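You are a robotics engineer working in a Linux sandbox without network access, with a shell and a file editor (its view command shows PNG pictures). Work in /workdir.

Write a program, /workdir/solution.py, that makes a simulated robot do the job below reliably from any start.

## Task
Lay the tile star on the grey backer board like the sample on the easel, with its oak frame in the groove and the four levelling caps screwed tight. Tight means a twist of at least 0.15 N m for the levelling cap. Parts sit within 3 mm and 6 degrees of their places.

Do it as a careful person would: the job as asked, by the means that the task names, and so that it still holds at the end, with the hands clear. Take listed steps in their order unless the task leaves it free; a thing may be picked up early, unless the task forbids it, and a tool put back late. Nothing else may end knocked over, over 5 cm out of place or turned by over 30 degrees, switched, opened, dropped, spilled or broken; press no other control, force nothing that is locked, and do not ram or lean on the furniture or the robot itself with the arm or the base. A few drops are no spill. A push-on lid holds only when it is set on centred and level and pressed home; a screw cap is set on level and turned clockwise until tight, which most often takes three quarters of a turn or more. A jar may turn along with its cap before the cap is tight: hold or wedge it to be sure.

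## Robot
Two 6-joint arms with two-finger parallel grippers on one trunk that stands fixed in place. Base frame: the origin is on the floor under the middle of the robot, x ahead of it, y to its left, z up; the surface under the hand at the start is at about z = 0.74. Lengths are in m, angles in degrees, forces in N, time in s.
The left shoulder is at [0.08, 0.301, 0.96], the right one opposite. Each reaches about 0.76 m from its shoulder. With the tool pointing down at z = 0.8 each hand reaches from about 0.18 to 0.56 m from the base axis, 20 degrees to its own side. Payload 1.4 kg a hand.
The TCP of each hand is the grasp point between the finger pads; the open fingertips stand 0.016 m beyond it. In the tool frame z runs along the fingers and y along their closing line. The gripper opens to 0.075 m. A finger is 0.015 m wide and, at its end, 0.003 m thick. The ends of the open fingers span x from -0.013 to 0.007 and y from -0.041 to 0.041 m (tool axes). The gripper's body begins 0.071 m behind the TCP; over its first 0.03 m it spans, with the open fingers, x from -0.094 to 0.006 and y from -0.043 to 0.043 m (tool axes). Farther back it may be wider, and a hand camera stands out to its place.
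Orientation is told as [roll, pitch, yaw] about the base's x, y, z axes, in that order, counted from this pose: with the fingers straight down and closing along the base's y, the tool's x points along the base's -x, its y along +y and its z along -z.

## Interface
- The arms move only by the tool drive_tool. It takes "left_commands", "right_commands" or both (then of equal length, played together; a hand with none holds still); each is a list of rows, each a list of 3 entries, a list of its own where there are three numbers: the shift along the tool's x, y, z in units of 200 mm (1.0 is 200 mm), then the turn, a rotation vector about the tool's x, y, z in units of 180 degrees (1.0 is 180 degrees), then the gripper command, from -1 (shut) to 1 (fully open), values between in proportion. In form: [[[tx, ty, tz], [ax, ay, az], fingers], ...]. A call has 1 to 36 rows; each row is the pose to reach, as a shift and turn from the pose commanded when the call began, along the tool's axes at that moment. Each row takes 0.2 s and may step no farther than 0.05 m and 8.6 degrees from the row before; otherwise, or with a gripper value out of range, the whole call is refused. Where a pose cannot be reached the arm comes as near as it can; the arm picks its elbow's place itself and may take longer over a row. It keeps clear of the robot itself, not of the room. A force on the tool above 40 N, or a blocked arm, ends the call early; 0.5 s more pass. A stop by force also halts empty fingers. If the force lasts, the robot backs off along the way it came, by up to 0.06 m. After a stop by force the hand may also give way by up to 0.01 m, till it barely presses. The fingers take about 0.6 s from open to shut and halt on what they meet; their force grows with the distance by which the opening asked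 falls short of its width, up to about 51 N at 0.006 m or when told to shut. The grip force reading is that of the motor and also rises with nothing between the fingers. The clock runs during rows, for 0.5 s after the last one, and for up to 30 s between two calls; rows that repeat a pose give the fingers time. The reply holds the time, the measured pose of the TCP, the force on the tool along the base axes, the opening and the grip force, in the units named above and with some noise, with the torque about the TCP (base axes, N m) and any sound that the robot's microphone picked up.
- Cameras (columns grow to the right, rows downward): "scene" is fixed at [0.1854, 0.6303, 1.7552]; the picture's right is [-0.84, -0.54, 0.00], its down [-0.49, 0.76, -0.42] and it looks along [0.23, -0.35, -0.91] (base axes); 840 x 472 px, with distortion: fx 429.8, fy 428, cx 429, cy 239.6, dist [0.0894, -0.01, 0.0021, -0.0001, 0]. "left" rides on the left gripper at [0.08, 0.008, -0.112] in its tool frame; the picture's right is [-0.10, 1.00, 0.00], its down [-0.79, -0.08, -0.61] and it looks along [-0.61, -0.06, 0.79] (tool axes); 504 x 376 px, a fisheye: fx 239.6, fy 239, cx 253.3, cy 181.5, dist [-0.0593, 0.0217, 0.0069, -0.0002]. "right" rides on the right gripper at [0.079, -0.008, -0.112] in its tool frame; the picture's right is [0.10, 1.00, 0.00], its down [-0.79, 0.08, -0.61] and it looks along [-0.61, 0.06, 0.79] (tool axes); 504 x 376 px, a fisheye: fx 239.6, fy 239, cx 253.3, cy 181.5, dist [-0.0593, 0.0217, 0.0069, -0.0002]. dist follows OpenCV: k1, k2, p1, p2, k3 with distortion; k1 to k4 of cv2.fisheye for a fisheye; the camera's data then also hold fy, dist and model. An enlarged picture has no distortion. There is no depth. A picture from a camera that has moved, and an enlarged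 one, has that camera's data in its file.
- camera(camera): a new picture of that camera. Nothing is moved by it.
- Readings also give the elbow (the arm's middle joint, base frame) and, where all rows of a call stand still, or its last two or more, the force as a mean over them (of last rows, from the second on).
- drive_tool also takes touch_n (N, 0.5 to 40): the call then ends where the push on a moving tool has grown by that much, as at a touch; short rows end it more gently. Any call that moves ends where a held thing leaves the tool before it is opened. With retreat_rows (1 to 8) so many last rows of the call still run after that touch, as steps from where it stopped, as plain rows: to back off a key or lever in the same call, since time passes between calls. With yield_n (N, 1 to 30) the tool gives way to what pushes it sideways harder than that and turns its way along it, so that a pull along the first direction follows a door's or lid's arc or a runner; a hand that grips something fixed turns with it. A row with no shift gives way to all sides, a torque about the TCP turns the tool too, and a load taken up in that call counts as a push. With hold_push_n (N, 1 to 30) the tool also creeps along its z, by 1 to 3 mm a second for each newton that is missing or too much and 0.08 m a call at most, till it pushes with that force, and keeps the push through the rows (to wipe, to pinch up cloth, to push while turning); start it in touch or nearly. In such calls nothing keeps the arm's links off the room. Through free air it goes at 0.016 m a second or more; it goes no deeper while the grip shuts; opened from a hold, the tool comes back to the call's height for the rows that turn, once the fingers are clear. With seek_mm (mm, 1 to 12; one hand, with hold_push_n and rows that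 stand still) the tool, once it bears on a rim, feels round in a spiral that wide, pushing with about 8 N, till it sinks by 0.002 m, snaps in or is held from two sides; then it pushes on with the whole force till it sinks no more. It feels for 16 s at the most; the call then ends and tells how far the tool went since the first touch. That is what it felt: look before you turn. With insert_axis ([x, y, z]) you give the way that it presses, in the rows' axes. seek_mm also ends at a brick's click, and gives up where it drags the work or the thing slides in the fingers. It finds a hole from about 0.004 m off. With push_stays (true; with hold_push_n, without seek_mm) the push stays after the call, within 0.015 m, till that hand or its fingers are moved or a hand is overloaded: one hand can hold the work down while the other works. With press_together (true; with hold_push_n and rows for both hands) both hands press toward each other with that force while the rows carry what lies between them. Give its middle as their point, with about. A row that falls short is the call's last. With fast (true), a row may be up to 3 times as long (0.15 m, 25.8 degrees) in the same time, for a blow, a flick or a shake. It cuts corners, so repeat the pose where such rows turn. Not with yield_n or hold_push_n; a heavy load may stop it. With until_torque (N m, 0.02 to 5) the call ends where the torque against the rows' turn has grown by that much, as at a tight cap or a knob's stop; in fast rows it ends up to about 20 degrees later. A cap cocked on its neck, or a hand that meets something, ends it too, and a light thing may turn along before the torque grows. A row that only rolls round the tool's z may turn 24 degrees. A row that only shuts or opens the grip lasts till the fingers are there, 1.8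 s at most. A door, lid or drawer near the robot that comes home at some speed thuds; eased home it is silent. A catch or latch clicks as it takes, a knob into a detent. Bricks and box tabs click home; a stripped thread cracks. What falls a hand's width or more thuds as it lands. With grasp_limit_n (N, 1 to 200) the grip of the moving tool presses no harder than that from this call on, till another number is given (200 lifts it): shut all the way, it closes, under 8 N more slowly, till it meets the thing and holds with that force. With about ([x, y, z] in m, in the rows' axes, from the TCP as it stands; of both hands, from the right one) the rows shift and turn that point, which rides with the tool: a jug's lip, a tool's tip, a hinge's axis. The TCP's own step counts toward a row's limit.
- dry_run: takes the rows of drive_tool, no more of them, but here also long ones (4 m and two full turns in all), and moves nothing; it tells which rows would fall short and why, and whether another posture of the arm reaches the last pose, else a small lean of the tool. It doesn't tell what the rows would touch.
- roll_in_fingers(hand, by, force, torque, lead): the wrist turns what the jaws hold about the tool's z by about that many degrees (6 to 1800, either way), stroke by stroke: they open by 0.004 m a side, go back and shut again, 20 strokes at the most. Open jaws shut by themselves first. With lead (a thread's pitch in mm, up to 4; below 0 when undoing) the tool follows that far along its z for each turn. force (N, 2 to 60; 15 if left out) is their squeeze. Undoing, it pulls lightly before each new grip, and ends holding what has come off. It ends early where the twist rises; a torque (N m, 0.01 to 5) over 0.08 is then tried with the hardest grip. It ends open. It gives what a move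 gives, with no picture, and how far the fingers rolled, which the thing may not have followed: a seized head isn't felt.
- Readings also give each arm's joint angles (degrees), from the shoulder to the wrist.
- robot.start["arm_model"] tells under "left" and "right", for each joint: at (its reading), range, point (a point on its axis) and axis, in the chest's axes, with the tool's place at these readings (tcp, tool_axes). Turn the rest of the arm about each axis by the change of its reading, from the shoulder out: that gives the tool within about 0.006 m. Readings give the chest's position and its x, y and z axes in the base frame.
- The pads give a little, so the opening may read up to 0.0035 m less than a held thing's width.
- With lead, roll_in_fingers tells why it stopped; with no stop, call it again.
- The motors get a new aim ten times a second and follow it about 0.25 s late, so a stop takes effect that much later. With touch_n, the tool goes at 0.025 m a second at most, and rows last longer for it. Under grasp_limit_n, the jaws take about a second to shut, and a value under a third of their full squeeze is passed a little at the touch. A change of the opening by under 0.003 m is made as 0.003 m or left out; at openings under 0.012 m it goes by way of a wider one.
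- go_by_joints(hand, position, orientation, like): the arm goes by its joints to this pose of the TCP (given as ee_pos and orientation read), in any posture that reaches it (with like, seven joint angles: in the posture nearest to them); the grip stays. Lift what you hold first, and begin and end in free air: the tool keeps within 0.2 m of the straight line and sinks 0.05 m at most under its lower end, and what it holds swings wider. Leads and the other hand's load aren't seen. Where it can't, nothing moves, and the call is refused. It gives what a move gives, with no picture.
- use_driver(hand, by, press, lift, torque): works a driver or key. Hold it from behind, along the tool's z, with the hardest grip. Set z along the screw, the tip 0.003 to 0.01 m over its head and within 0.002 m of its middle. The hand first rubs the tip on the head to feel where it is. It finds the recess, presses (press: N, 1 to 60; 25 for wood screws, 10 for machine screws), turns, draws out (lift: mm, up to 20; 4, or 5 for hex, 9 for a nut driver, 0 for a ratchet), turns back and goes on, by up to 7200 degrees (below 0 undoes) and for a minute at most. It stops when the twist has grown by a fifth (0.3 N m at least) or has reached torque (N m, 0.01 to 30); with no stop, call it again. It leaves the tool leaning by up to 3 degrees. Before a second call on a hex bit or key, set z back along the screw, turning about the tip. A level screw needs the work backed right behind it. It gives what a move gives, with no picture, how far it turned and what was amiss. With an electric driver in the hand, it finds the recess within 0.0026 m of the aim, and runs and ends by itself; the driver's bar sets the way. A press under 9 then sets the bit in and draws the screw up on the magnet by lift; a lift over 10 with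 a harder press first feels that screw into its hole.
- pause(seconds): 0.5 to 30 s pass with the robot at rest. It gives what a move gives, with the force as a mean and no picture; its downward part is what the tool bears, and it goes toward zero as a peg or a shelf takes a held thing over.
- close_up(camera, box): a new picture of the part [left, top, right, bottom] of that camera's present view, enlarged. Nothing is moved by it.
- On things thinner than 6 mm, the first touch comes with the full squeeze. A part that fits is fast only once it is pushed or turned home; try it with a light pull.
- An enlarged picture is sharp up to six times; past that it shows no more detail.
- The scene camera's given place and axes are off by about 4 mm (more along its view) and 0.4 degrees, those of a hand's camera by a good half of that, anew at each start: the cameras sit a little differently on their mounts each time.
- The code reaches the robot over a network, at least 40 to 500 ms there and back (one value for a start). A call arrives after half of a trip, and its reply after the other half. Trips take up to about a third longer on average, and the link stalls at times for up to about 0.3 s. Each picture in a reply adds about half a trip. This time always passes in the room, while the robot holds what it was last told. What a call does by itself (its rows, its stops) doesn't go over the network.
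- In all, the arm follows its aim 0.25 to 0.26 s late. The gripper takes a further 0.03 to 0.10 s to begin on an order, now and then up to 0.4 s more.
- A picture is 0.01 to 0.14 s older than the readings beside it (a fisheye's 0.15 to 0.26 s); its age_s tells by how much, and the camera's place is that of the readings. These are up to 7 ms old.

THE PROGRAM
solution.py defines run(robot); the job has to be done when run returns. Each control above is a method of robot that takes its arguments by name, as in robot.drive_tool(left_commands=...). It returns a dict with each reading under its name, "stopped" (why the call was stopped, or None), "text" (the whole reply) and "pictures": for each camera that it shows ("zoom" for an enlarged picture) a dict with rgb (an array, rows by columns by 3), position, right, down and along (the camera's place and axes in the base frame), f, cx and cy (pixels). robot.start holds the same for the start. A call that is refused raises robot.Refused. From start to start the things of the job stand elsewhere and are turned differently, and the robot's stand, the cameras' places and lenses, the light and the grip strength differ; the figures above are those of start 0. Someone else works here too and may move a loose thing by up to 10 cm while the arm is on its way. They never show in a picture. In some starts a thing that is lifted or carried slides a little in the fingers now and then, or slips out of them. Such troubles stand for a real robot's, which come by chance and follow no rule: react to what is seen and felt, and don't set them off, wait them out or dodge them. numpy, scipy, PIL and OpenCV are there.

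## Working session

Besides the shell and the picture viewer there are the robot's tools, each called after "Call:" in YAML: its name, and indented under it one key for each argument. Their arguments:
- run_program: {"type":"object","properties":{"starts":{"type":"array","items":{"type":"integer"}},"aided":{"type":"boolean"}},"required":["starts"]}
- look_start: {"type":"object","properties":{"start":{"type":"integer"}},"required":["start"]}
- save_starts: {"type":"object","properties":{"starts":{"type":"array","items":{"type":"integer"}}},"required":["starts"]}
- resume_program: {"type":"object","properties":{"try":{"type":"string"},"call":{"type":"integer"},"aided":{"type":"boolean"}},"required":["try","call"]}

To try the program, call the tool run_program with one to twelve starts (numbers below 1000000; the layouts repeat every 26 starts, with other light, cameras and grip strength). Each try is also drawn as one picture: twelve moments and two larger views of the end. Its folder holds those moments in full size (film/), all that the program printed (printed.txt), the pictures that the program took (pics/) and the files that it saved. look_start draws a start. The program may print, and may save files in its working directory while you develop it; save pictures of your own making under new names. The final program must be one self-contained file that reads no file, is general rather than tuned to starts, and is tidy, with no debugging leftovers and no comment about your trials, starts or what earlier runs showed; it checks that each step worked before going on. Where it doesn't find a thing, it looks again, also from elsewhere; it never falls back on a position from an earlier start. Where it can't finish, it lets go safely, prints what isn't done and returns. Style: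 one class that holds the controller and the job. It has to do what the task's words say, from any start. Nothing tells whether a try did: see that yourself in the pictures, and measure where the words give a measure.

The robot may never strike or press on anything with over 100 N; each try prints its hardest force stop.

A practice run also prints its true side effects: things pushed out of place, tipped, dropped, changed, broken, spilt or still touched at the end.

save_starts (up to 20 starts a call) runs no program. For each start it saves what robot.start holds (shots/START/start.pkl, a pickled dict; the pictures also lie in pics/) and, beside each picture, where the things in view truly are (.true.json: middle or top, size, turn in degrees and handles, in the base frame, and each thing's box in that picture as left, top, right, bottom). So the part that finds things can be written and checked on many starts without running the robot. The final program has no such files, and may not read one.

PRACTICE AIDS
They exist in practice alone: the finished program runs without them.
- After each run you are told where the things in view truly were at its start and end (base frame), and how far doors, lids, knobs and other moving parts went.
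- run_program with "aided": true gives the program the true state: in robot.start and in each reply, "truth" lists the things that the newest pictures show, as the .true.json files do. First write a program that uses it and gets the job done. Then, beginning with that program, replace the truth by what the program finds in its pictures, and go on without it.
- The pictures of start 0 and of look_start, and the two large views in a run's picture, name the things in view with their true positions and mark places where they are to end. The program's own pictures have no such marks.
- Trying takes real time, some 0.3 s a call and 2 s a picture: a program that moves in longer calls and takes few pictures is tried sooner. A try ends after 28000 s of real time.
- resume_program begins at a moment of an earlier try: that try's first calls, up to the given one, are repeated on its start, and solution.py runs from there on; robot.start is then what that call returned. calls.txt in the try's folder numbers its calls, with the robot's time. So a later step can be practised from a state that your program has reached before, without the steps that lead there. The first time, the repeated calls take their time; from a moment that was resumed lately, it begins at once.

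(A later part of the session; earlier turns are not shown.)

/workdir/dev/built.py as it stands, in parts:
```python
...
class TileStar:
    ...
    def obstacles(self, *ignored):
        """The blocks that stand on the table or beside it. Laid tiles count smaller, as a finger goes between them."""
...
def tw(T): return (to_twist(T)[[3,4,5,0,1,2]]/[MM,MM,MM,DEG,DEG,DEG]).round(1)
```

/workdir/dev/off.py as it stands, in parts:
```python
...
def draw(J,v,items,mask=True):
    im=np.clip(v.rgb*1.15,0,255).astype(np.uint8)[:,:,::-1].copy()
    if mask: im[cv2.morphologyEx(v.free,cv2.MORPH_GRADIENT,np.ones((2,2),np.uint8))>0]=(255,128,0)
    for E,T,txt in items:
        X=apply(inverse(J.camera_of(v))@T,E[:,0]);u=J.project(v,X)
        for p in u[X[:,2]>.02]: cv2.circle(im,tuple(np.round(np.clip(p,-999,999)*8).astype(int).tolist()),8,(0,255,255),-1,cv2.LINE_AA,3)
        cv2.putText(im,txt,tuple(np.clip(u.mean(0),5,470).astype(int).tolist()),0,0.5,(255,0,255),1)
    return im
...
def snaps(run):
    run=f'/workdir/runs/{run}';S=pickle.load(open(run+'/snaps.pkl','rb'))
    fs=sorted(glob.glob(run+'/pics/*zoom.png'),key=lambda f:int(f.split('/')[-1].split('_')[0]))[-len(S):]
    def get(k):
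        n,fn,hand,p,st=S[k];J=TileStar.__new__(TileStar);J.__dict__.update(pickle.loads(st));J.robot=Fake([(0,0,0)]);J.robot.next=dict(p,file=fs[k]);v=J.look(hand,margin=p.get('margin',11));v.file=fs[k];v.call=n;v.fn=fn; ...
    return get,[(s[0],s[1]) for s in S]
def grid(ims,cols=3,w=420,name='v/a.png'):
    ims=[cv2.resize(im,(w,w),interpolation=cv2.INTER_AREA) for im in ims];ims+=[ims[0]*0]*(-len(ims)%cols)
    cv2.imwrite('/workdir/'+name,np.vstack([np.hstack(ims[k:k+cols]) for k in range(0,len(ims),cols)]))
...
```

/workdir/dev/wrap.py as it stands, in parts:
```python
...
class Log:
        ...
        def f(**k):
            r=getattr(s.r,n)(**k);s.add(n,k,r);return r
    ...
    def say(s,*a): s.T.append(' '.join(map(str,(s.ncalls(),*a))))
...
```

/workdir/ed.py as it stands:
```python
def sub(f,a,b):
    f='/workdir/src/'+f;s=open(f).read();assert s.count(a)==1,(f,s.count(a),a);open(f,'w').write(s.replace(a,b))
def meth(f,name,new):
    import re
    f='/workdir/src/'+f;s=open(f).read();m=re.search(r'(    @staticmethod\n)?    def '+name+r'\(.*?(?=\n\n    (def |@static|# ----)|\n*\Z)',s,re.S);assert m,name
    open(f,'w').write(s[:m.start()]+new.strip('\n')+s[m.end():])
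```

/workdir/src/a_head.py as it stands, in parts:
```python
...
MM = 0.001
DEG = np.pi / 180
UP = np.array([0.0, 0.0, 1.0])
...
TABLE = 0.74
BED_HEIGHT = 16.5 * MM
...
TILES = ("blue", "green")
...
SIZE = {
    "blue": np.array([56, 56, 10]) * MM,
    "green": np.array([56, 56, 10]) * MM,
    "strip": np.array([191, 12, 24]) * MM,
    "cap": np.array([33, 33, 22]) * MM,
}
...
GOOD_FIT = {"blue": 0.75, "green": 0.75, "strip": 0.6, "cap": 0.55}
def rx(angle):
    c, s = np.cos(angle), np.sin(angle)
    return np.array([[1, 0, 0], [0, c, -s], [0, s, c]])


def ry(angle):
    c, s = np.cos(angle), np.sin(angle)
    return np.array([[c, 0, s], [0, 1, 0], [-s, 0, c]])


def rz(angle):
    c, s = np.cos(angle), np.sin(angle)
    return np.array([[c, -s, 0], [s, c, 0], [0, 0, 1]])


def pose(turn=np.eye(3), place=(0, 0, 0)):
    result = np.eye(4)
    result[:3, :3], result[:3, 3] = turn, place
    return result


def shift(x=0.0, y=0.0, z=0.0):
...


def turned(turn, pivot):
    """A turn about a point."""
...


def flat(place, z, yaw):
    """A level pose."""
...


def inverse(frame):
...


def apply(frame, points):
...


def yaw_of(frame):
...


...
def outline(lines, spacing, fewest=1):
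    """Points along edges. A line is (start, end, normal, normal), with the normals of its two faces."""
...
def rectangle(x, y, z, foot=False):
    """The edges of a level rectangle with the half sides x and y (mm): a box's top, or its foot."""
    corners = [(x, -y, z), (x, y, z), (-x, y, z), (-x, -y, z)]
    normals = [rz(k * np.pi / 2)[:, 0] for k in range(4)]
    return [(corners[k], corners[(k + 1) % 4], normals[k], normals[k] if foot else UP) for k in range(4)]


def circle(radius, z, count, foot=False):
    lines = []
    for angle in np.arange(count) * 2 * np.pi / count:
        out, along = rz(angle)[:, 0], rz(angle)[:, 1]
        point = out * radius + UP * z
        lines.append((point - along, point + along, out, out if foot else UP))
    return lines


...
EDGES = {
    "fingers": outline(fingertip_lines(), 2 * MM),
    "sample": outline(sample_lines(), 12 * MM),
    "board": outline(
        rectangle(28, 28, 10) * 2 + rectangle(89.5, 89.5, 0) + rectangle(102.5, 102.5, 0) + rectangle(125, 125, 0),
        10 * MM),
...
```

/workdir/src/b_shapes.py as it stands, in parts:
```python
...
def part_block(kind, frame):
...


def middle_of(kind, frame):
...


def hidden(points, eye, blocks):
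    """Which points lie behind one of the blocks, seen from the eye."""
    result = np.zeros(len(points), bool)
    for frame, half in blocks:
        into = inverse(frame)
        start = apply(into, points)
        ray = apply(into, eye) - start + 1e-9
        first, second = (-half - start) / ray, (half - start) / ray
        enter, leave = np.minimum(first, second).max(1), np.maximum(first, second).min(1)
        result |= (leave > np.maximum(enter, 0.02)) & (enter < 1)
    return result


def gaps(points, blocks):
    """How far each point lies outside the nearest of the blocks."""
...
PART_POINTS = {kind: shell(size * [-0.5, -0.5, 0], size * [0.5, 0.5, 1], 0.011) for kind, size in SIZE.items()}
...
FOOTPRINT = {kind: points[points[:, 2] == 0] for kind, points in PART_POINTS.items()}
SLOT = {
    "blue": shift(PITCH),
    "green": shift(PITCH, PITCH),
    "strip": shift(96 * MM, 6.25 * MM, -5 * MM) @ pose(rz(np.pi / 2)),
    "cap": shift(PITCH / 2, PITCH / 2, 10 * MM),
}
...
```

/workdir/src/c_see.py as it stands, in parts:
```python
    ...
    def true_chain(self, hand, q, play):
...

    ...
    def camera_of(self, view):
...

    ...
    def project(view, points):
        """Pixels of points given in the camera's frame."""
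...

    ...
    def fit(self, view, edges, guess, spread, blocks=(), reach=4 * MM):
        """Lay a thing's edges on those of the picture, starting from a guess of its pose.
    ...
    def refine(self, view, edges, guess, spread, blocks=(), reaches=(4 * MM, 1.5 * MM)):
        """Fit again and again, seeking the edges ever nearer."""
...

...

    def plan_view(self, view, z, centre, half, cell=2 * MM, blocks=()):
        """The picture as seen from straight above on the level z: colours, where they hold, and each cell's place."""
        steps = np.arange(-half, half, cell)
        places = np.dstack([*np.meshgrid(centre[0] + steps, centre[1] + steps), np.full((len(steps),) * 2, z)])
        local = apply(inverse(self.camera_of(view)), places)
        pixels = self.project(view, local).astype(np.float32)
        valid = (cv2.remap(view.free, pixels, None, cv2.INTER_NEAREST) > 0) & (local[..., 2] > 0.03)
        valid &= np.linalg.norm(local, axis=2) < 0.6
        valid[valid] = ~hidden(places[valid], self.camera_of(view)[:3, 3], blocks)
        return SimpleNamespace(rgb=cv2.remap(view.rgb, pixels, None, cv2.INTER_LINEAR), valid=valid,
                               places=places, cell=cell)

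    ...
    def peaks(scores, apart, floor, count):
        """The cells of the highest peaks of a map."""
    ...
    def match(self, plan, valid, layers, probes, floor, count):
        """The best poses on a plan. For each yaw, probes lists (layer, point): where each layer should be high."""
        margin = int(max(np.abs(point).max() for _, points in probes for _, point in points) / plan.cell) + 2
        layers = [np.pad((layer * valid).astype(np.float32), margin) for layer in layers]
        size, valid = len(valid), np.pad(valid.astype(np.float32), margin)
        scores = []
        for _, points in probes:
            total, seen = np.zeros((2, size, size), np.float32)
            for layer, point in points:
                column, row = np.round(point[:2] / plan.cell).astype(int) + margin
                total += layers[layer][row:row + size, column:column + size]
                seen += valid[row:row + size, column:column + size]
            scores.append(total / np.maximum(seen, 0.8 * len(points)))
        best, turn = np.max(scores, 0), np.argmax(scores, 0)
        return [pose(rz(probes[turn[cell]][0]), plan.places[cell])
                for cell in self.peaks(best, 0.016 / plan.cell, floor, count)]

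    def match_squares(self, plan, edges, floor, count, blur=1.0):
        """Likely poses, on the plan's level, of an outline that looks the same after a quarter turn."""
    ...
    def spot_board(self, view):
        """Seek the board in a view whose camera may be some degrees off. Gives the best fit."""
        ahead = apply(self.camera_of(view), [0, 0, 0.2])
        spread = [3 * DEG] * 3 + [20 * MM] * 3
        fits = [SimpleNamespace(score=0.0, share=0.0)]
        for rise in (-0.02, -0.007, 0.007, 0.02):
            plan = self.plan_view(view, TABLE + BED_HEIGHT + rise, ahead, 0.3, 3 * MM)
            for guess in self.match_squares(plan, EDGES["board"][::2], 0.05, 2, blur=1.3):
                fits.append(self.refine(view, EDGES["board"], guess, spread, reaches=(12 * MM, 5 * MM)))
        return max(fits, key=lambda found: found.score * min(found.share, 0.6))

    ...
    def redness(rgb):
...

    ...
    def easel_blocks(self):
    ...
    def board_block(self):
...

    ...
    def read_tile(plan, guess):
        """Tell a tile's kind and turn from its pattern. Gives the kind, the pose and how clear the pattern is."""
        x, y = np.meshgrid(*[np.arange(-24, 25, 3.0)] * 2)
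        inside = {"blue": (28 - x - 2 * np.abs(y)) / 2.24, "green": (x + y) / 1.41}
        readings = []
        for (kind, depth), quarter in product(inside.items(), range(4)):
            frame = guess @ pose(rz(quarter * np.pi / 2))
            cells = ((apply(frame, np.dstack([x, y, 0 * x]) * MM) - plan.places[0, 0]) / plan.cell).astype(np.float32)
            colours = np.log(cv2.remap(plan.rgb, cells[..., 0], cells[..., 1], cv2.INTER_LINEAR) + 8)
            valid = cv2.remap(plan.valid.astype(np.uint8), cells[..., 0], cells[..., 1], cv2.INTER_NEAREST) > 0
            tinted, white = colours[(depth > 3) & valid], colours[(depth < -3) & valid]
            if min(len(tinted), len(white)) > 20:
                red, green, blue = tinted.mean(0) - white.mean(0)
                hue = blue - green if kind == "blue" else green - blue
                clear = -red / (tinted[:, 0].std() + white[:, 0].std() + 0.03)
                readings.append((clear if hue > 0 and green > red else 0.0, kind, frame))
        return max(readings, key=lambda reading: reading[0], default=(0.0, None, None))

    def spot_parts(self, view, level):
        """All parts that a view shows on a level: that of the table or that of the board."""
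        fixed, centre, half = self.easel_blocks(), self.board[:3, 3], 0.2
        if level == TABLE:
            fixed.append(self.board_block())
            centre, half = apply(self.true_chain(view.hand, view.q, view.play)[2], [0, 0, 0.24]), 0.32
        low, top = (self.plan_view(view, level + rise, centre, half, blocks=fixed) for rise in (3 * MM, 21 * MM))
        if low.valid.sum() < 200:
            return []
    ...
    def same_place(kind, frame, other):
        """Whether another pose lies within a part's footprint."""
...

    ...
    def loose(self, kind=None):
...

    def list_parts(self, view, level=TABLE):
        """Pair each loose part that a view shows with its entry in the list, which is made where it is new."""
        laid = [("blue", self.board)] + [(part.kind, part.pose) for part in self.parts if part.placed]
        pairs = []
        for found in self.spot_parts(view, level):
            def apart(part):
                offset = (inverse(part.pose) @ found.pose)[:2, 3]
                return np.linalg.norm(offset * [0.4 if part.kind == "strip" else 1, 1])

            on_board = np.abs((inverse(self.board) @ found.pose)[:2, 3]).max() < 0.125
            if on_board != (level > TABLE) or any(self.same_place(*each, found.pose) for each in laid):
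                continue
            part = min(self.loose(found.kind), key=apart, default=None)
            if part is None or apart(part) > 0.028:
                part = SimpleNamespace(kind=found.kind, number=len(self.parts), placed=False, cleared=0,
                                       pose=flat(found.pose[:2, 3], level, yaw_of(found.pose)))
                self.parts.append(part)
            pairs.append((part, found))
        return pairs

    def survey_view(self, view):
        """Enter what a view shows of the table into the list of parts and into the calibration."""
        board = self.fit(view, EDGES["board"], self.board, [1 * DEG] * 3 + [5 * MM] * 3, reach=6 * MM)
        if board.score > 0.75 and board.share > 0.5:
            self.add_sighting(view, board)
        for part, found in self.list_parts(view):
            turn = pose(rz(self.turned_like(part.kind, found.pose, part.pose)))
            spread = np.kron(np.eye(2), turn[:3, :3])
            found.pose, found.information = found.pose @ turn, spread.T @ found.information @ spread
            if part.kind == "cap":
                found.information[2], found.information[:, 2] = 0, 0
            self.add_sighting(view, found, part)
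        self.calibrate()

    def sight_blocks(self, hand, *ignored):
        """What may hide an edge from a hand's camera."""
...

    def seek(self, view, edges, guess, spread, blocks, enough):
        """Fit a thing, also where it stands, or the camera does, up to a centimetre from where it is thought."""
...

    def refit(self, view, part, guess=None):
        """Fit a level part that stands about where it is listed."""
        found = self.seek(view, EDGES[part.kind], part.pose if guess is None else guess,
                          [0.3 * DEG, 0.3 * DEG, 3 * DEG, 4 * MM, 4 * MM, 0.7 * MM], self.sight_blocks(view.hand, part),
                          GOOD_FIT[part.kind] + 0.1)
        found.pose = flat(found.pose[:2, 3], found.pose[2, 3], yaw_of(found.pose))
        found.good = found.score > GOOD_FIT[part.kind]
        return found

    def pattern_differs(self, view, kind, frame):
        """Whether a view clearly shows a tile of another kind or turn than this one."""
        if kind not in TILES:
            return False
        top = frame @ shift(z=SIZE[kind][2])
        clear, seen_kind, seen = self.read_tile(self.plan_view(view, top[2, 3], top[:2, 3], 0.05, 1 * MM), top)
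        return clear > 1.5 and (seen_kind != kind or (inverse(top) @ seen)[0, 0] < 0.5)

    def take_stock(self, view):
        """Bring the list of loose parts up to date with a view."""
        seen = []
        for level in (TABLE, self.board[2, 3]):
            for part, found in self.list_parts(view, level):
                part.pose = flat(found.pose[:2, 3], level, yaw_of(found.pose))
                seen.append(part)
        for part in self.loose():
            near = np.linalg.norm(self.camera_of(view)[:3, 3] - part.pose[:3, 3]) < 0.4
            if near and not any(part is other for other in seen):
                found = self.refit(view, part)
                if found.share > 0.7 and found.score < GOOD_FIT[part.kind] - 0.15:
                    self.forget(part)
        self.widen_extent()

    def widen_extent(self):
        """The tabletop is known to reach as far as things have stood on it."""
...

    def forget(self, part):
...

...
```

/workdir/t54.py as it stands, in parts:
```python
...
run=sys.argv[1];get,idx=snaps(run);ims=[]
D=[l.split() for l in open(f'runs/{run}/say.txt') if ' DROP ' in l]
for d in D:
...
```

View /workdir/v/a.png

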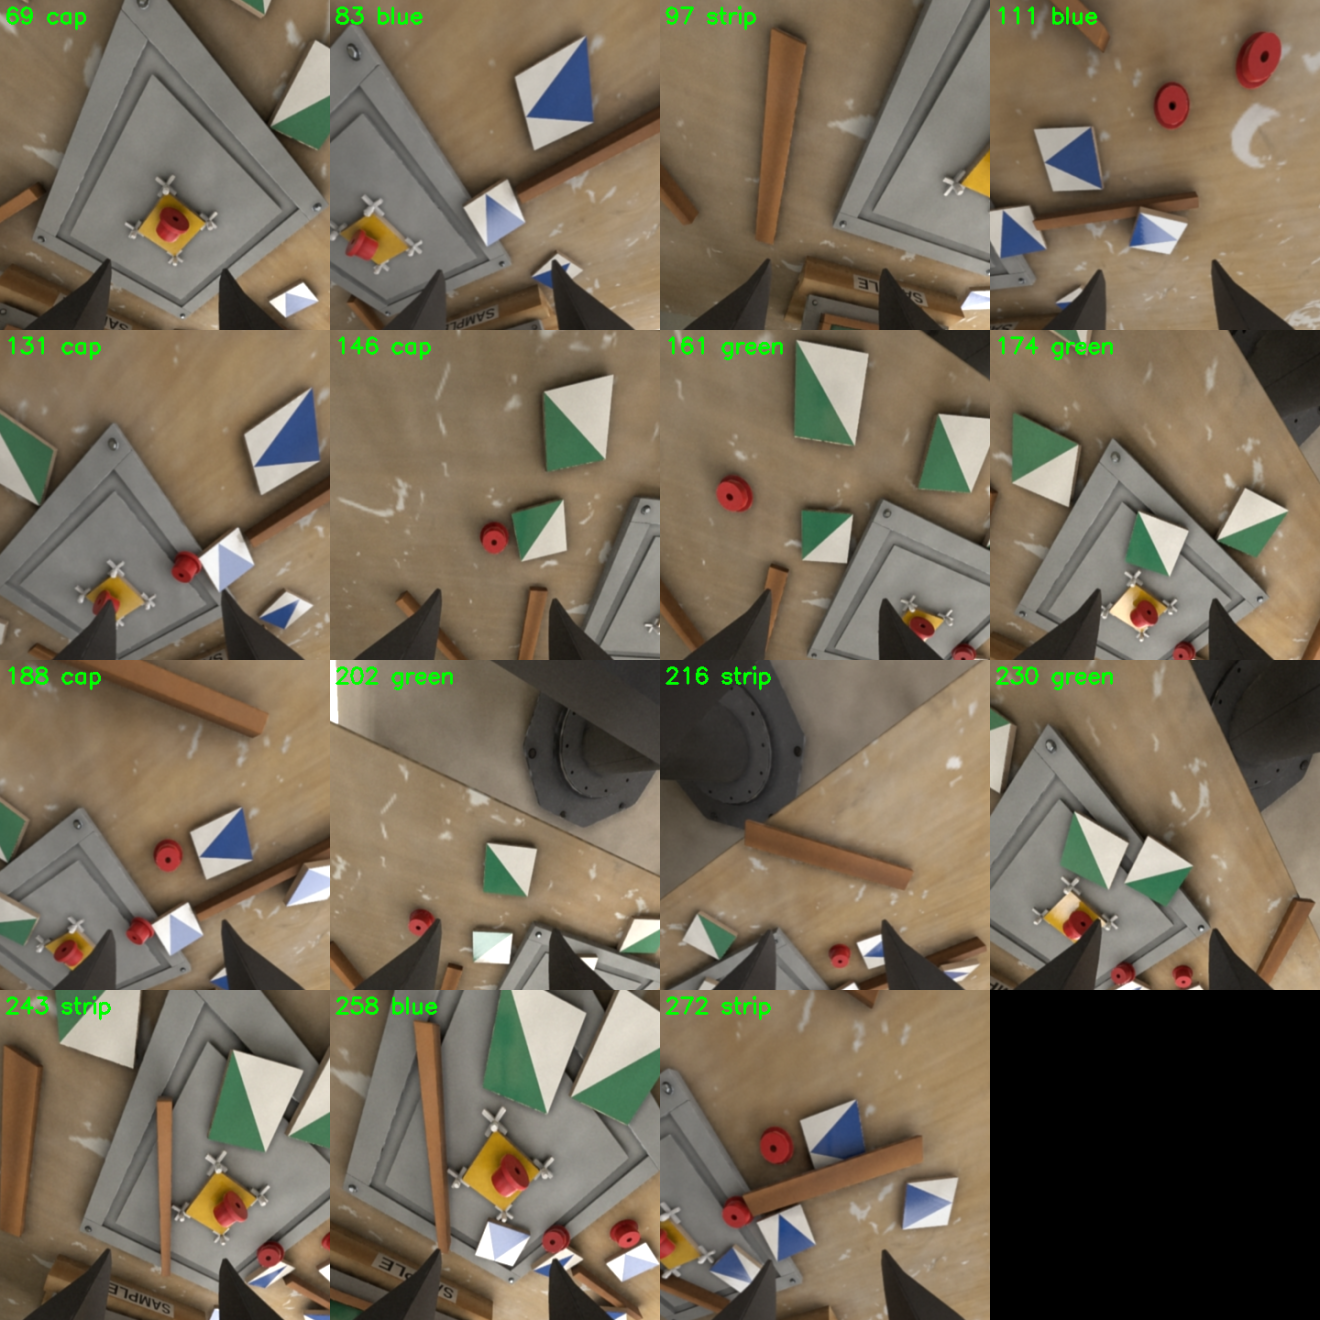

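```bash
cd /workdir && cat > /tmp/p1.py <<'EOF'
from ed import *
sub('a_head.py','normals[k], normals[k] if foot else UP) for k in range(4)]','normals[k], -UP if foot else UP) for k in range(4)]')
sub('a_head.py','lines.append((point - along, point + along, out, out if foot else UP))','lines.append((point - along, point + along, out, -UP if foot else UP))')
sub('b_shapes.py','''def hidden(points''','''def standing(kind, frame):
    """Whether a part has its top side up, more or less."""
    return frame[2, 2] > (0.75 if kind == "strip" else 0.5)


def settled(kind, frame):
    """A pose made exact where the part stands on the table. A strip's top is the narrow side that is uppermost."""
    if kind == "strip" and frame[2, 2] < 0:
        frame = frame @ turned(rx(np.pi), SIZE[kind] * [0, 0, 0.5])
    heights = apply(frame, FOOTPRINT[kind])[:, 2] - TABLE
    level = frame[2, 2] > 0.995 and np.abs(heights).max() < 4.5 * MM
    return flat(frame[:2, 3], TABLE, yaw_of(frame)) if level else frame


def hidden(points''')
meth('c_see.py','plan_view','''
    def plan_view(self, view, plane, half, cell=2 * MM, blocks=()):
        """The picture as if taken square on a plane: its colours, where they hold, and each cell's place."""
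        steps, camera = np.arange(-half, half, cell), self.camera_of(view)
        places = apply(plane, np.dstack([*np.meshgrid(steps, steps), np.zeros((len(steps),) * 2)]))
        local = apply(inverse(camera), places)
        pixels = self.project(view, local).astype(np.float32)
        valid = (cv2.remap(view.free, pixels, None, cv2.INTER_NEAREST) > 0) & (local[..., 2] > 0.03)
        valid &= np.linalg.norm(local, axis=2) < 0.6
        valid[valid] = ~hidden(places[valid], camera[:3, 3], blocks)
        return SimpleNamespace(rgb=cv2.remap(view.rgb, pixels, None, cv2.INTER_LINEAR), valid=valid,
                               places=places, cell=cell, axes=plane[:3, :3])

    def table_view(self, view, height, blocks):
        """A plan view of all that a camera shows at a height above the table."""
        ahead = apply(self.true_chain(view.hand, view.q, view.play)[2], [0, 0, 0.24])
        return self.plan_view(view, flat(ahead, TABLE + height, 0.0), 0.32, blocks=blocks)
''')
sub('c_see.py','return [pose(rz(probes[turn[cell]][0]), plan.places[cell])','return [pose(plan.axes @ rz(probes[turn[cell]][0]), plan.places[cell])')
sub('c_see.py','self.plan_view(view, TABLE + BED_HEIGHT + rise, ahead, 0.3, 3 * MM)','self.plan_view(view, flat(ahead, TABLE + BED_HEIGHT + rise, 0.0), 0.3, 3 * MM)')
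sub('c_see.py','''            cells = ((apply(frame, np.dstack([x, y, 0 * x]) * MM) - plan.places[0, 0]) / plan.cell).astype(np.float32)
''','''            cells = (apply(frame, np.dstack([x, y, 0 * x]) * MM) - plan.places[0, 0]) @ plan.axes / plan.cell
            cells = cells.astype(np.float32)
''')
sub('c_see.py','self.plan_view(view, top[2, 3], top[:2, 3], 0.05, 1 * MM)','self.plan_view(view, top, 0.035, 1 * MM)')
meth('c_see.py','spot_parts','''
    def blobs(self, plan, marked, count):
        """The middles of the largest patches of marked cells."""
        density = cv2.GaussianBlur((marked & plan.valid).astype(np.float32), (0, 0), 4)
        return [plan.places[cell] for cell in self.peaks(density, 10, 0.3, count)]

    def match_tiles(self, plan, count):
        """The kinds and poses of the tiles whose tops seem to lie in a plan."""
        squares = self.match_squares(plan, outline(rectangle(28, 28, 0), 8 * MM), 0.25, count)
        readings = [self.read_tile(plan, square) for square in squares]
        return [(kind, frame @ shift(z=-SIZE[kind][2])) for clear, kind, frame in readings if clear > 1.0]

    def match_strips(self, plans, count):
        """The likely poses of bars that are oak in all the plans, on the first one's level."""
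        valid = np.all([plan.valid for plan in plans], 0)
        warmth = np.array([np.log((plan.rgb[..., 0] + 4) / (plan.rgb[..., 1] + 4)) for plan in plans])
        oak = np.clip((warmth.min(0) - np.median(warmth[0][plans[0].valid]) - 0.05) / 0.08, 0, 1)
        oak *= np.min([self.redness(plan.rgb) for plan in plans], 0) < 0.15
        oak = cv2.GaussianBlur(oak.astype(np.float32), (0, 0), 1.2)
        probes = [(yaw, [(0, rz(yaw)[:, 0] * along * MM) for along in range(-90, 91, 9)]
                   + [(1, rz(yaw) @ point * MM) for point in product((-102, 102), (-1, 1), (0,))]
                   + [(1, rz(yaw) @ point * MM) for point in product((-60, 0, 60), (-14, 14), (0,))])
                  for yaw in np.arange(0, 180, 3) * DEG]
        return self.match(plans[0], valid, [oak, 1 - oak], probes, 0.62, count)

    def spot_parts(self, view):
        """All parts that a view shows standing on the table."""
        fixed = self.easel_blocks() + [self.board_block()]
        low, middle, top = (self.table_view(view, height * MM, fixed) for height in (3, 10, 21))
        if low.valid.sum() < 200:
            return []
        red = (np.minimum(self.redness(low.rgb), self.redness(top.rgb)) > 0.15) & top.valid
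        guesses = self.match_tiles(middle, 12) + [("cap", shift(*place)) for place in self.blobs(low, red, 5)]
        guesses += [("strip", guess) for guess in self.match_strips([low, top], 6)]
        guesses = [(kind, flat(guess[:2, 3], TABLE, yaw_of(guess))) for kind, guess in guesses]
        parts = []
        for kind, guess in guesses:
            others = [part_block(*other) for other in guesses if not self.same_place(kind, guess, other[1])]
            found = self.fit(view, EDGES[kind], guess, [1 * DEG, 1 * DEG, 4 * DEG, 5 * MM, 5 * MM, 2 * MM],
                             fixed + others)
            if found.score > GOOD_FIT[kind] and found.share > 0.55:
                distance = np.linalg.norm((self.camera_of(view) - guess)[:3, 3])
                found.kind, found.quality = kind, found.score**2 * found.share / distance
                parts.append(found)
        parts.sort(key=lambda part: -part.quality)
        return [part for k, part in enumerate(parts)
                if not any(self.same_place(other.kind, other.pose, part.pose) for other in parts[:k])]

    def stray_guesses(self, view, kind):
        """Poses from which to fit a part that may lie on anything, and tilted or on its side."""
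        plan, eye = self.table_view(view, 0.02, self.easel_blocks()), self.camera_of(view)[:3, 3]

        def raised(place, height):
            return eye + (place - eye) * (TABLE + height * MM - eye[2]) / (place[2] - eye[2])

        def tilts(*angles):
            return [np.eye(3)] + [rz(yaw * DEG) @ ry(angle * DEG) @ rz(-yaw * DEG)
                                  for angle, yaw in product(angles, range(0, 360, 45))]

        if plan.valid.sum() < 200:
            return []
        if kind in TILES:
            cool = plan.rgb[..., 1:].max(2) - plan.rgb[..., 0] > 0.06 * (plan.rgb.sum(2) + 30)
            planes = [pose(turn, raised(place, height)) for place in self.blobs(plan, cool, 12)
                      for height, turn in [(10, np.eye(3)), *product([27], tilts(16, 32))]]
            return [guess for plane in planes for seen, guess in self.match_tiles(self.plan_view(view, plane, 0.07), 1)
                    if seen == kind]
        if kind == "cap":
            middles = [pose(turn, raised(place, height)) for place in self.blobs(plan, self.redness(plan.rgb) > 0.15, 6)
                       for height, turn in product((12, 26, 40), [rx(np.pi), *tilts(20, 103)])]
        else:
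            middles = [pose(bar[:3, :3] @ ry(pitch * DEG) @ rx(roll * DEG), raised(bar[:3, 3], height))
                       for bar in self.match_strips([plan], 8)
                       for (height, pitch), roll in product([(9, 0), *product((20, 34), (-7, 0, 7))], (0, 90))]
        return [middle @ shift(z=-SIZE[kind][2] / 2) for middle in middles]

    def spot_stray(self, view, kind):
        """The best fit of a part that is not on the list, however it lies, or None."""
        blocks, best = self.obstacles(), None
        solids = blocks + [part_block(part.kind, part.pose) for part in self.parts]

        def possible(frame, depth):
            lowest = apply(frame, PART_POINTS[kind])[:, 2].min() - TABLE
            return -depth < lowest < 0.05 and gaps(middle_of(kind, frame)[None], solids)[0] > 8 * MM - depth

        for guess in self.stray_guesses(view, kind):
            if possible(guess, 12 * MM):
                found = self.refine(view, EDGES[kind], guess, [6 * DEG] * 3 + [6 * MM] * 3, blocks,
                                    (7 * MM, 3 * MM, 1.5 * MM))
                found.quality = found.score * min(found.share, 0.8) ** 0.3
                if found.share > 0.45 and possible(found.pose, 5 * MM) and not (best and best.quality > found.quality):
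                    best = found
        return best if best and best.score > GOOD_FIT[kind] else None
''')
meth('c_see.py','list_parts','''
    def enlist(self, kind, frame):
        self.parts.append(SimpleNamespace(kind=kind, pose=frame, number=len(self.parts), placed=False, cleared=0))
        return self.parts[-1]

    def list_part(self, found):
        """The entry in the list for a part that was seen on the table. It is made where the part is new."""
        def apart(part):
            offset = (inverse(part.pose) @ found.pose)[:2, 3]
            return np.linalg.norm(offset * [0.4 if part.kind == "strip" else 1, 1])

        part = min(self.loose(found.kind), key=apart, default=None)
        if part is None or apart(part) > 0.028:
            part = self.enlist(found.kind, flat(found.pose[:2, 3], TABLE, yaw_of(found.pose)))
        return part
''')
sub('c_see.py','''        for part, found in self.list_parts(view):
            turn =''','''        for found in self.spot_parts(view):
            if np.abs((inverse(self.board) @ found.pose)[:2, 3]).max() < 0.125:
                continue
            part = self.list_part(found)
            turn =''')
meth('c_see.py','refit','''
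    def refit(self, view, part, guess=None):
        """Fit a part that is about where it is listed. One that stands on the table or is laid stays level."""
        level = part.placed or part.pose[2, 3] == TABLE
        tilt, rise = (0.3 * DEG, 0.7 * MM) if level else (2 * DEG, 2 * MM)
        found = self.seek(view, EDGES[part.kind], part.pose if guess is None else guess,
                          [tilt, tilt, 3 * DEG, 4 * MM, 4 * MM, rise], self.sight_blocks(view.hand, part),
                          GOOD_FIT[part.kind] + 0.1)
        if level:
            found.pose = flat(found.pose[:2, 3], found.pose[2, 3], yaw_of(found.pose))
        found.good = found.score > GOOD_FIT[part.kind]
        return found
''')
meth('c_see.py','take_stock','''
    def missing(self):
        """The kinds of which a part is not on the list."""
        return [kind for kind in SLOT if sum(part.kind == kind for part in self.parts) < 4]

    def take_stock(self, view):
        """Strike from the list the loose parts that a view shows to be gone, and add those that are missing."""
        for part in self.loose():
            if np.linalg.norm((self.camera_of(view) - part.pose)[:3, 3]) < 0.4:
                found = self.refit(view, part)
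                if found.share > 0.6 and not found.good:
                    self.forget(part)
        for kind in self.missing() * 2:
            found = kind in self.missing() and self.spot_stray(view, kind)
            if found:
                self.robot.say('FOUND', kind, round(found.score, 2), round(found.share, 2), tw(settled(kind, found.pose)))
                self.enlist(kind, settled(kind, found.pose))
        self.widen_extent()
''')
EOF
PYTHONPATH=. python3 /tmp/p1.py; cat > t55.py <<'EOF'
from dev.off import *
from multiprocessing import Pool
run=sys.argv[1];get,idx=snaps(run)
D=[l.split() for l in open(f'runs/{run}/say.txt') if ' DROP ' in l]
K=[(next(k for k,(c,fn) in enumerate(idx) if c>int(d[0]) and fn=='view_of')+int(os.environ.get('N',0)),d[2]) for d in D]
ims=[];extra=[]
for k,kind in K:
    J,v=get(k);J.robot.say=lambda *a:None;J.parts+=extra;t=time.time();f=J.spot_stray(v,kind);items=[]
    if f:
        P=settled(kind,f.pose);extra.append(J.enlist(kind,P));items=[(EDGES[kind],f.pose,'')]
        print(v.call,kind,'%.2f %.2f'%(f.score,f.share),middle_of(kind,f.pose).round(3),'tilt %.0f yaw %.0f'%(np.arccos(min(1,P[2,2]))/DEG,yaw_of(P)/DEG),'%.1fs'%(time.time()-t))
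    else: print(v.call,kind,'NONE')
    im=draw(J,v,items,mask=False)[40:400,70:430].copy();cv2.putText(im,f'{v.call} {kind}',(5,25),0,.8,(0,255,0),2);ims.append(im)
grid(ims,4,330)
EOF
OMP_NUM_THREADS=1 python3 t55.py 042_start25
```

```text
69 cap 0.83 1.00 [ 0.46  -0.043  0.78 ] tilt 101 yaw 179 1.8s
83 blue 0.98 1.00 [0.512 0.103 0.754] tilt 20 yaw 176 2.0s
97 strip 0.84 1.00 [ 0.554 -0.242  0.746] tilt 86 yaw 1 2.8s
111 blue 0.96 1.00 [0.535 0.276 0.758] tilt 23 yaw 66 2.6s
131 cap 0.73 1.00 [0.475 0.067 0.778] tilt 103 yaw -70 0.8s
146 cap 0.92 1.00 [ 0.397 -0.31   0.751] tilt 0 yaw -0 1.3s
161 green 0.91 1.00 [ 0.401 -0.204  0.745] tilt 0 yaw -162 3.2s
174 green 0.93 1.00 [ 0.388 -0.075  0.76 ] tilt 2 yaw -69 3.6s
188 cap 0.88 1.00 [0.425 0.14  0.751] tilt 0 yaw -1 1.2s
202 green 0.94 1.00 [ 0.291 -0.224  0.744] tilt 0 yaw -75 0.9s
216 strip 0.69 1.00 [0.297 0.198 0.745] tilt 88 yaw 45 0.9s
230 green 0.94 1.00 [ 0.349 -0.015  0.763] tilt 1 yaw 20 1.6s
243 strip 0.86 1.00 [ 0.499 -0.091  0.767] tilt 9 yaw 32 2.0s
258 blue 0.98 1.00 [0.534 0.02  0.76 ] tilt 0 yaw 18 1.2s
272 strip 0.85 0.99 [0.474 0.18  0.757] tilt 80 yaw 84 0.9s
```

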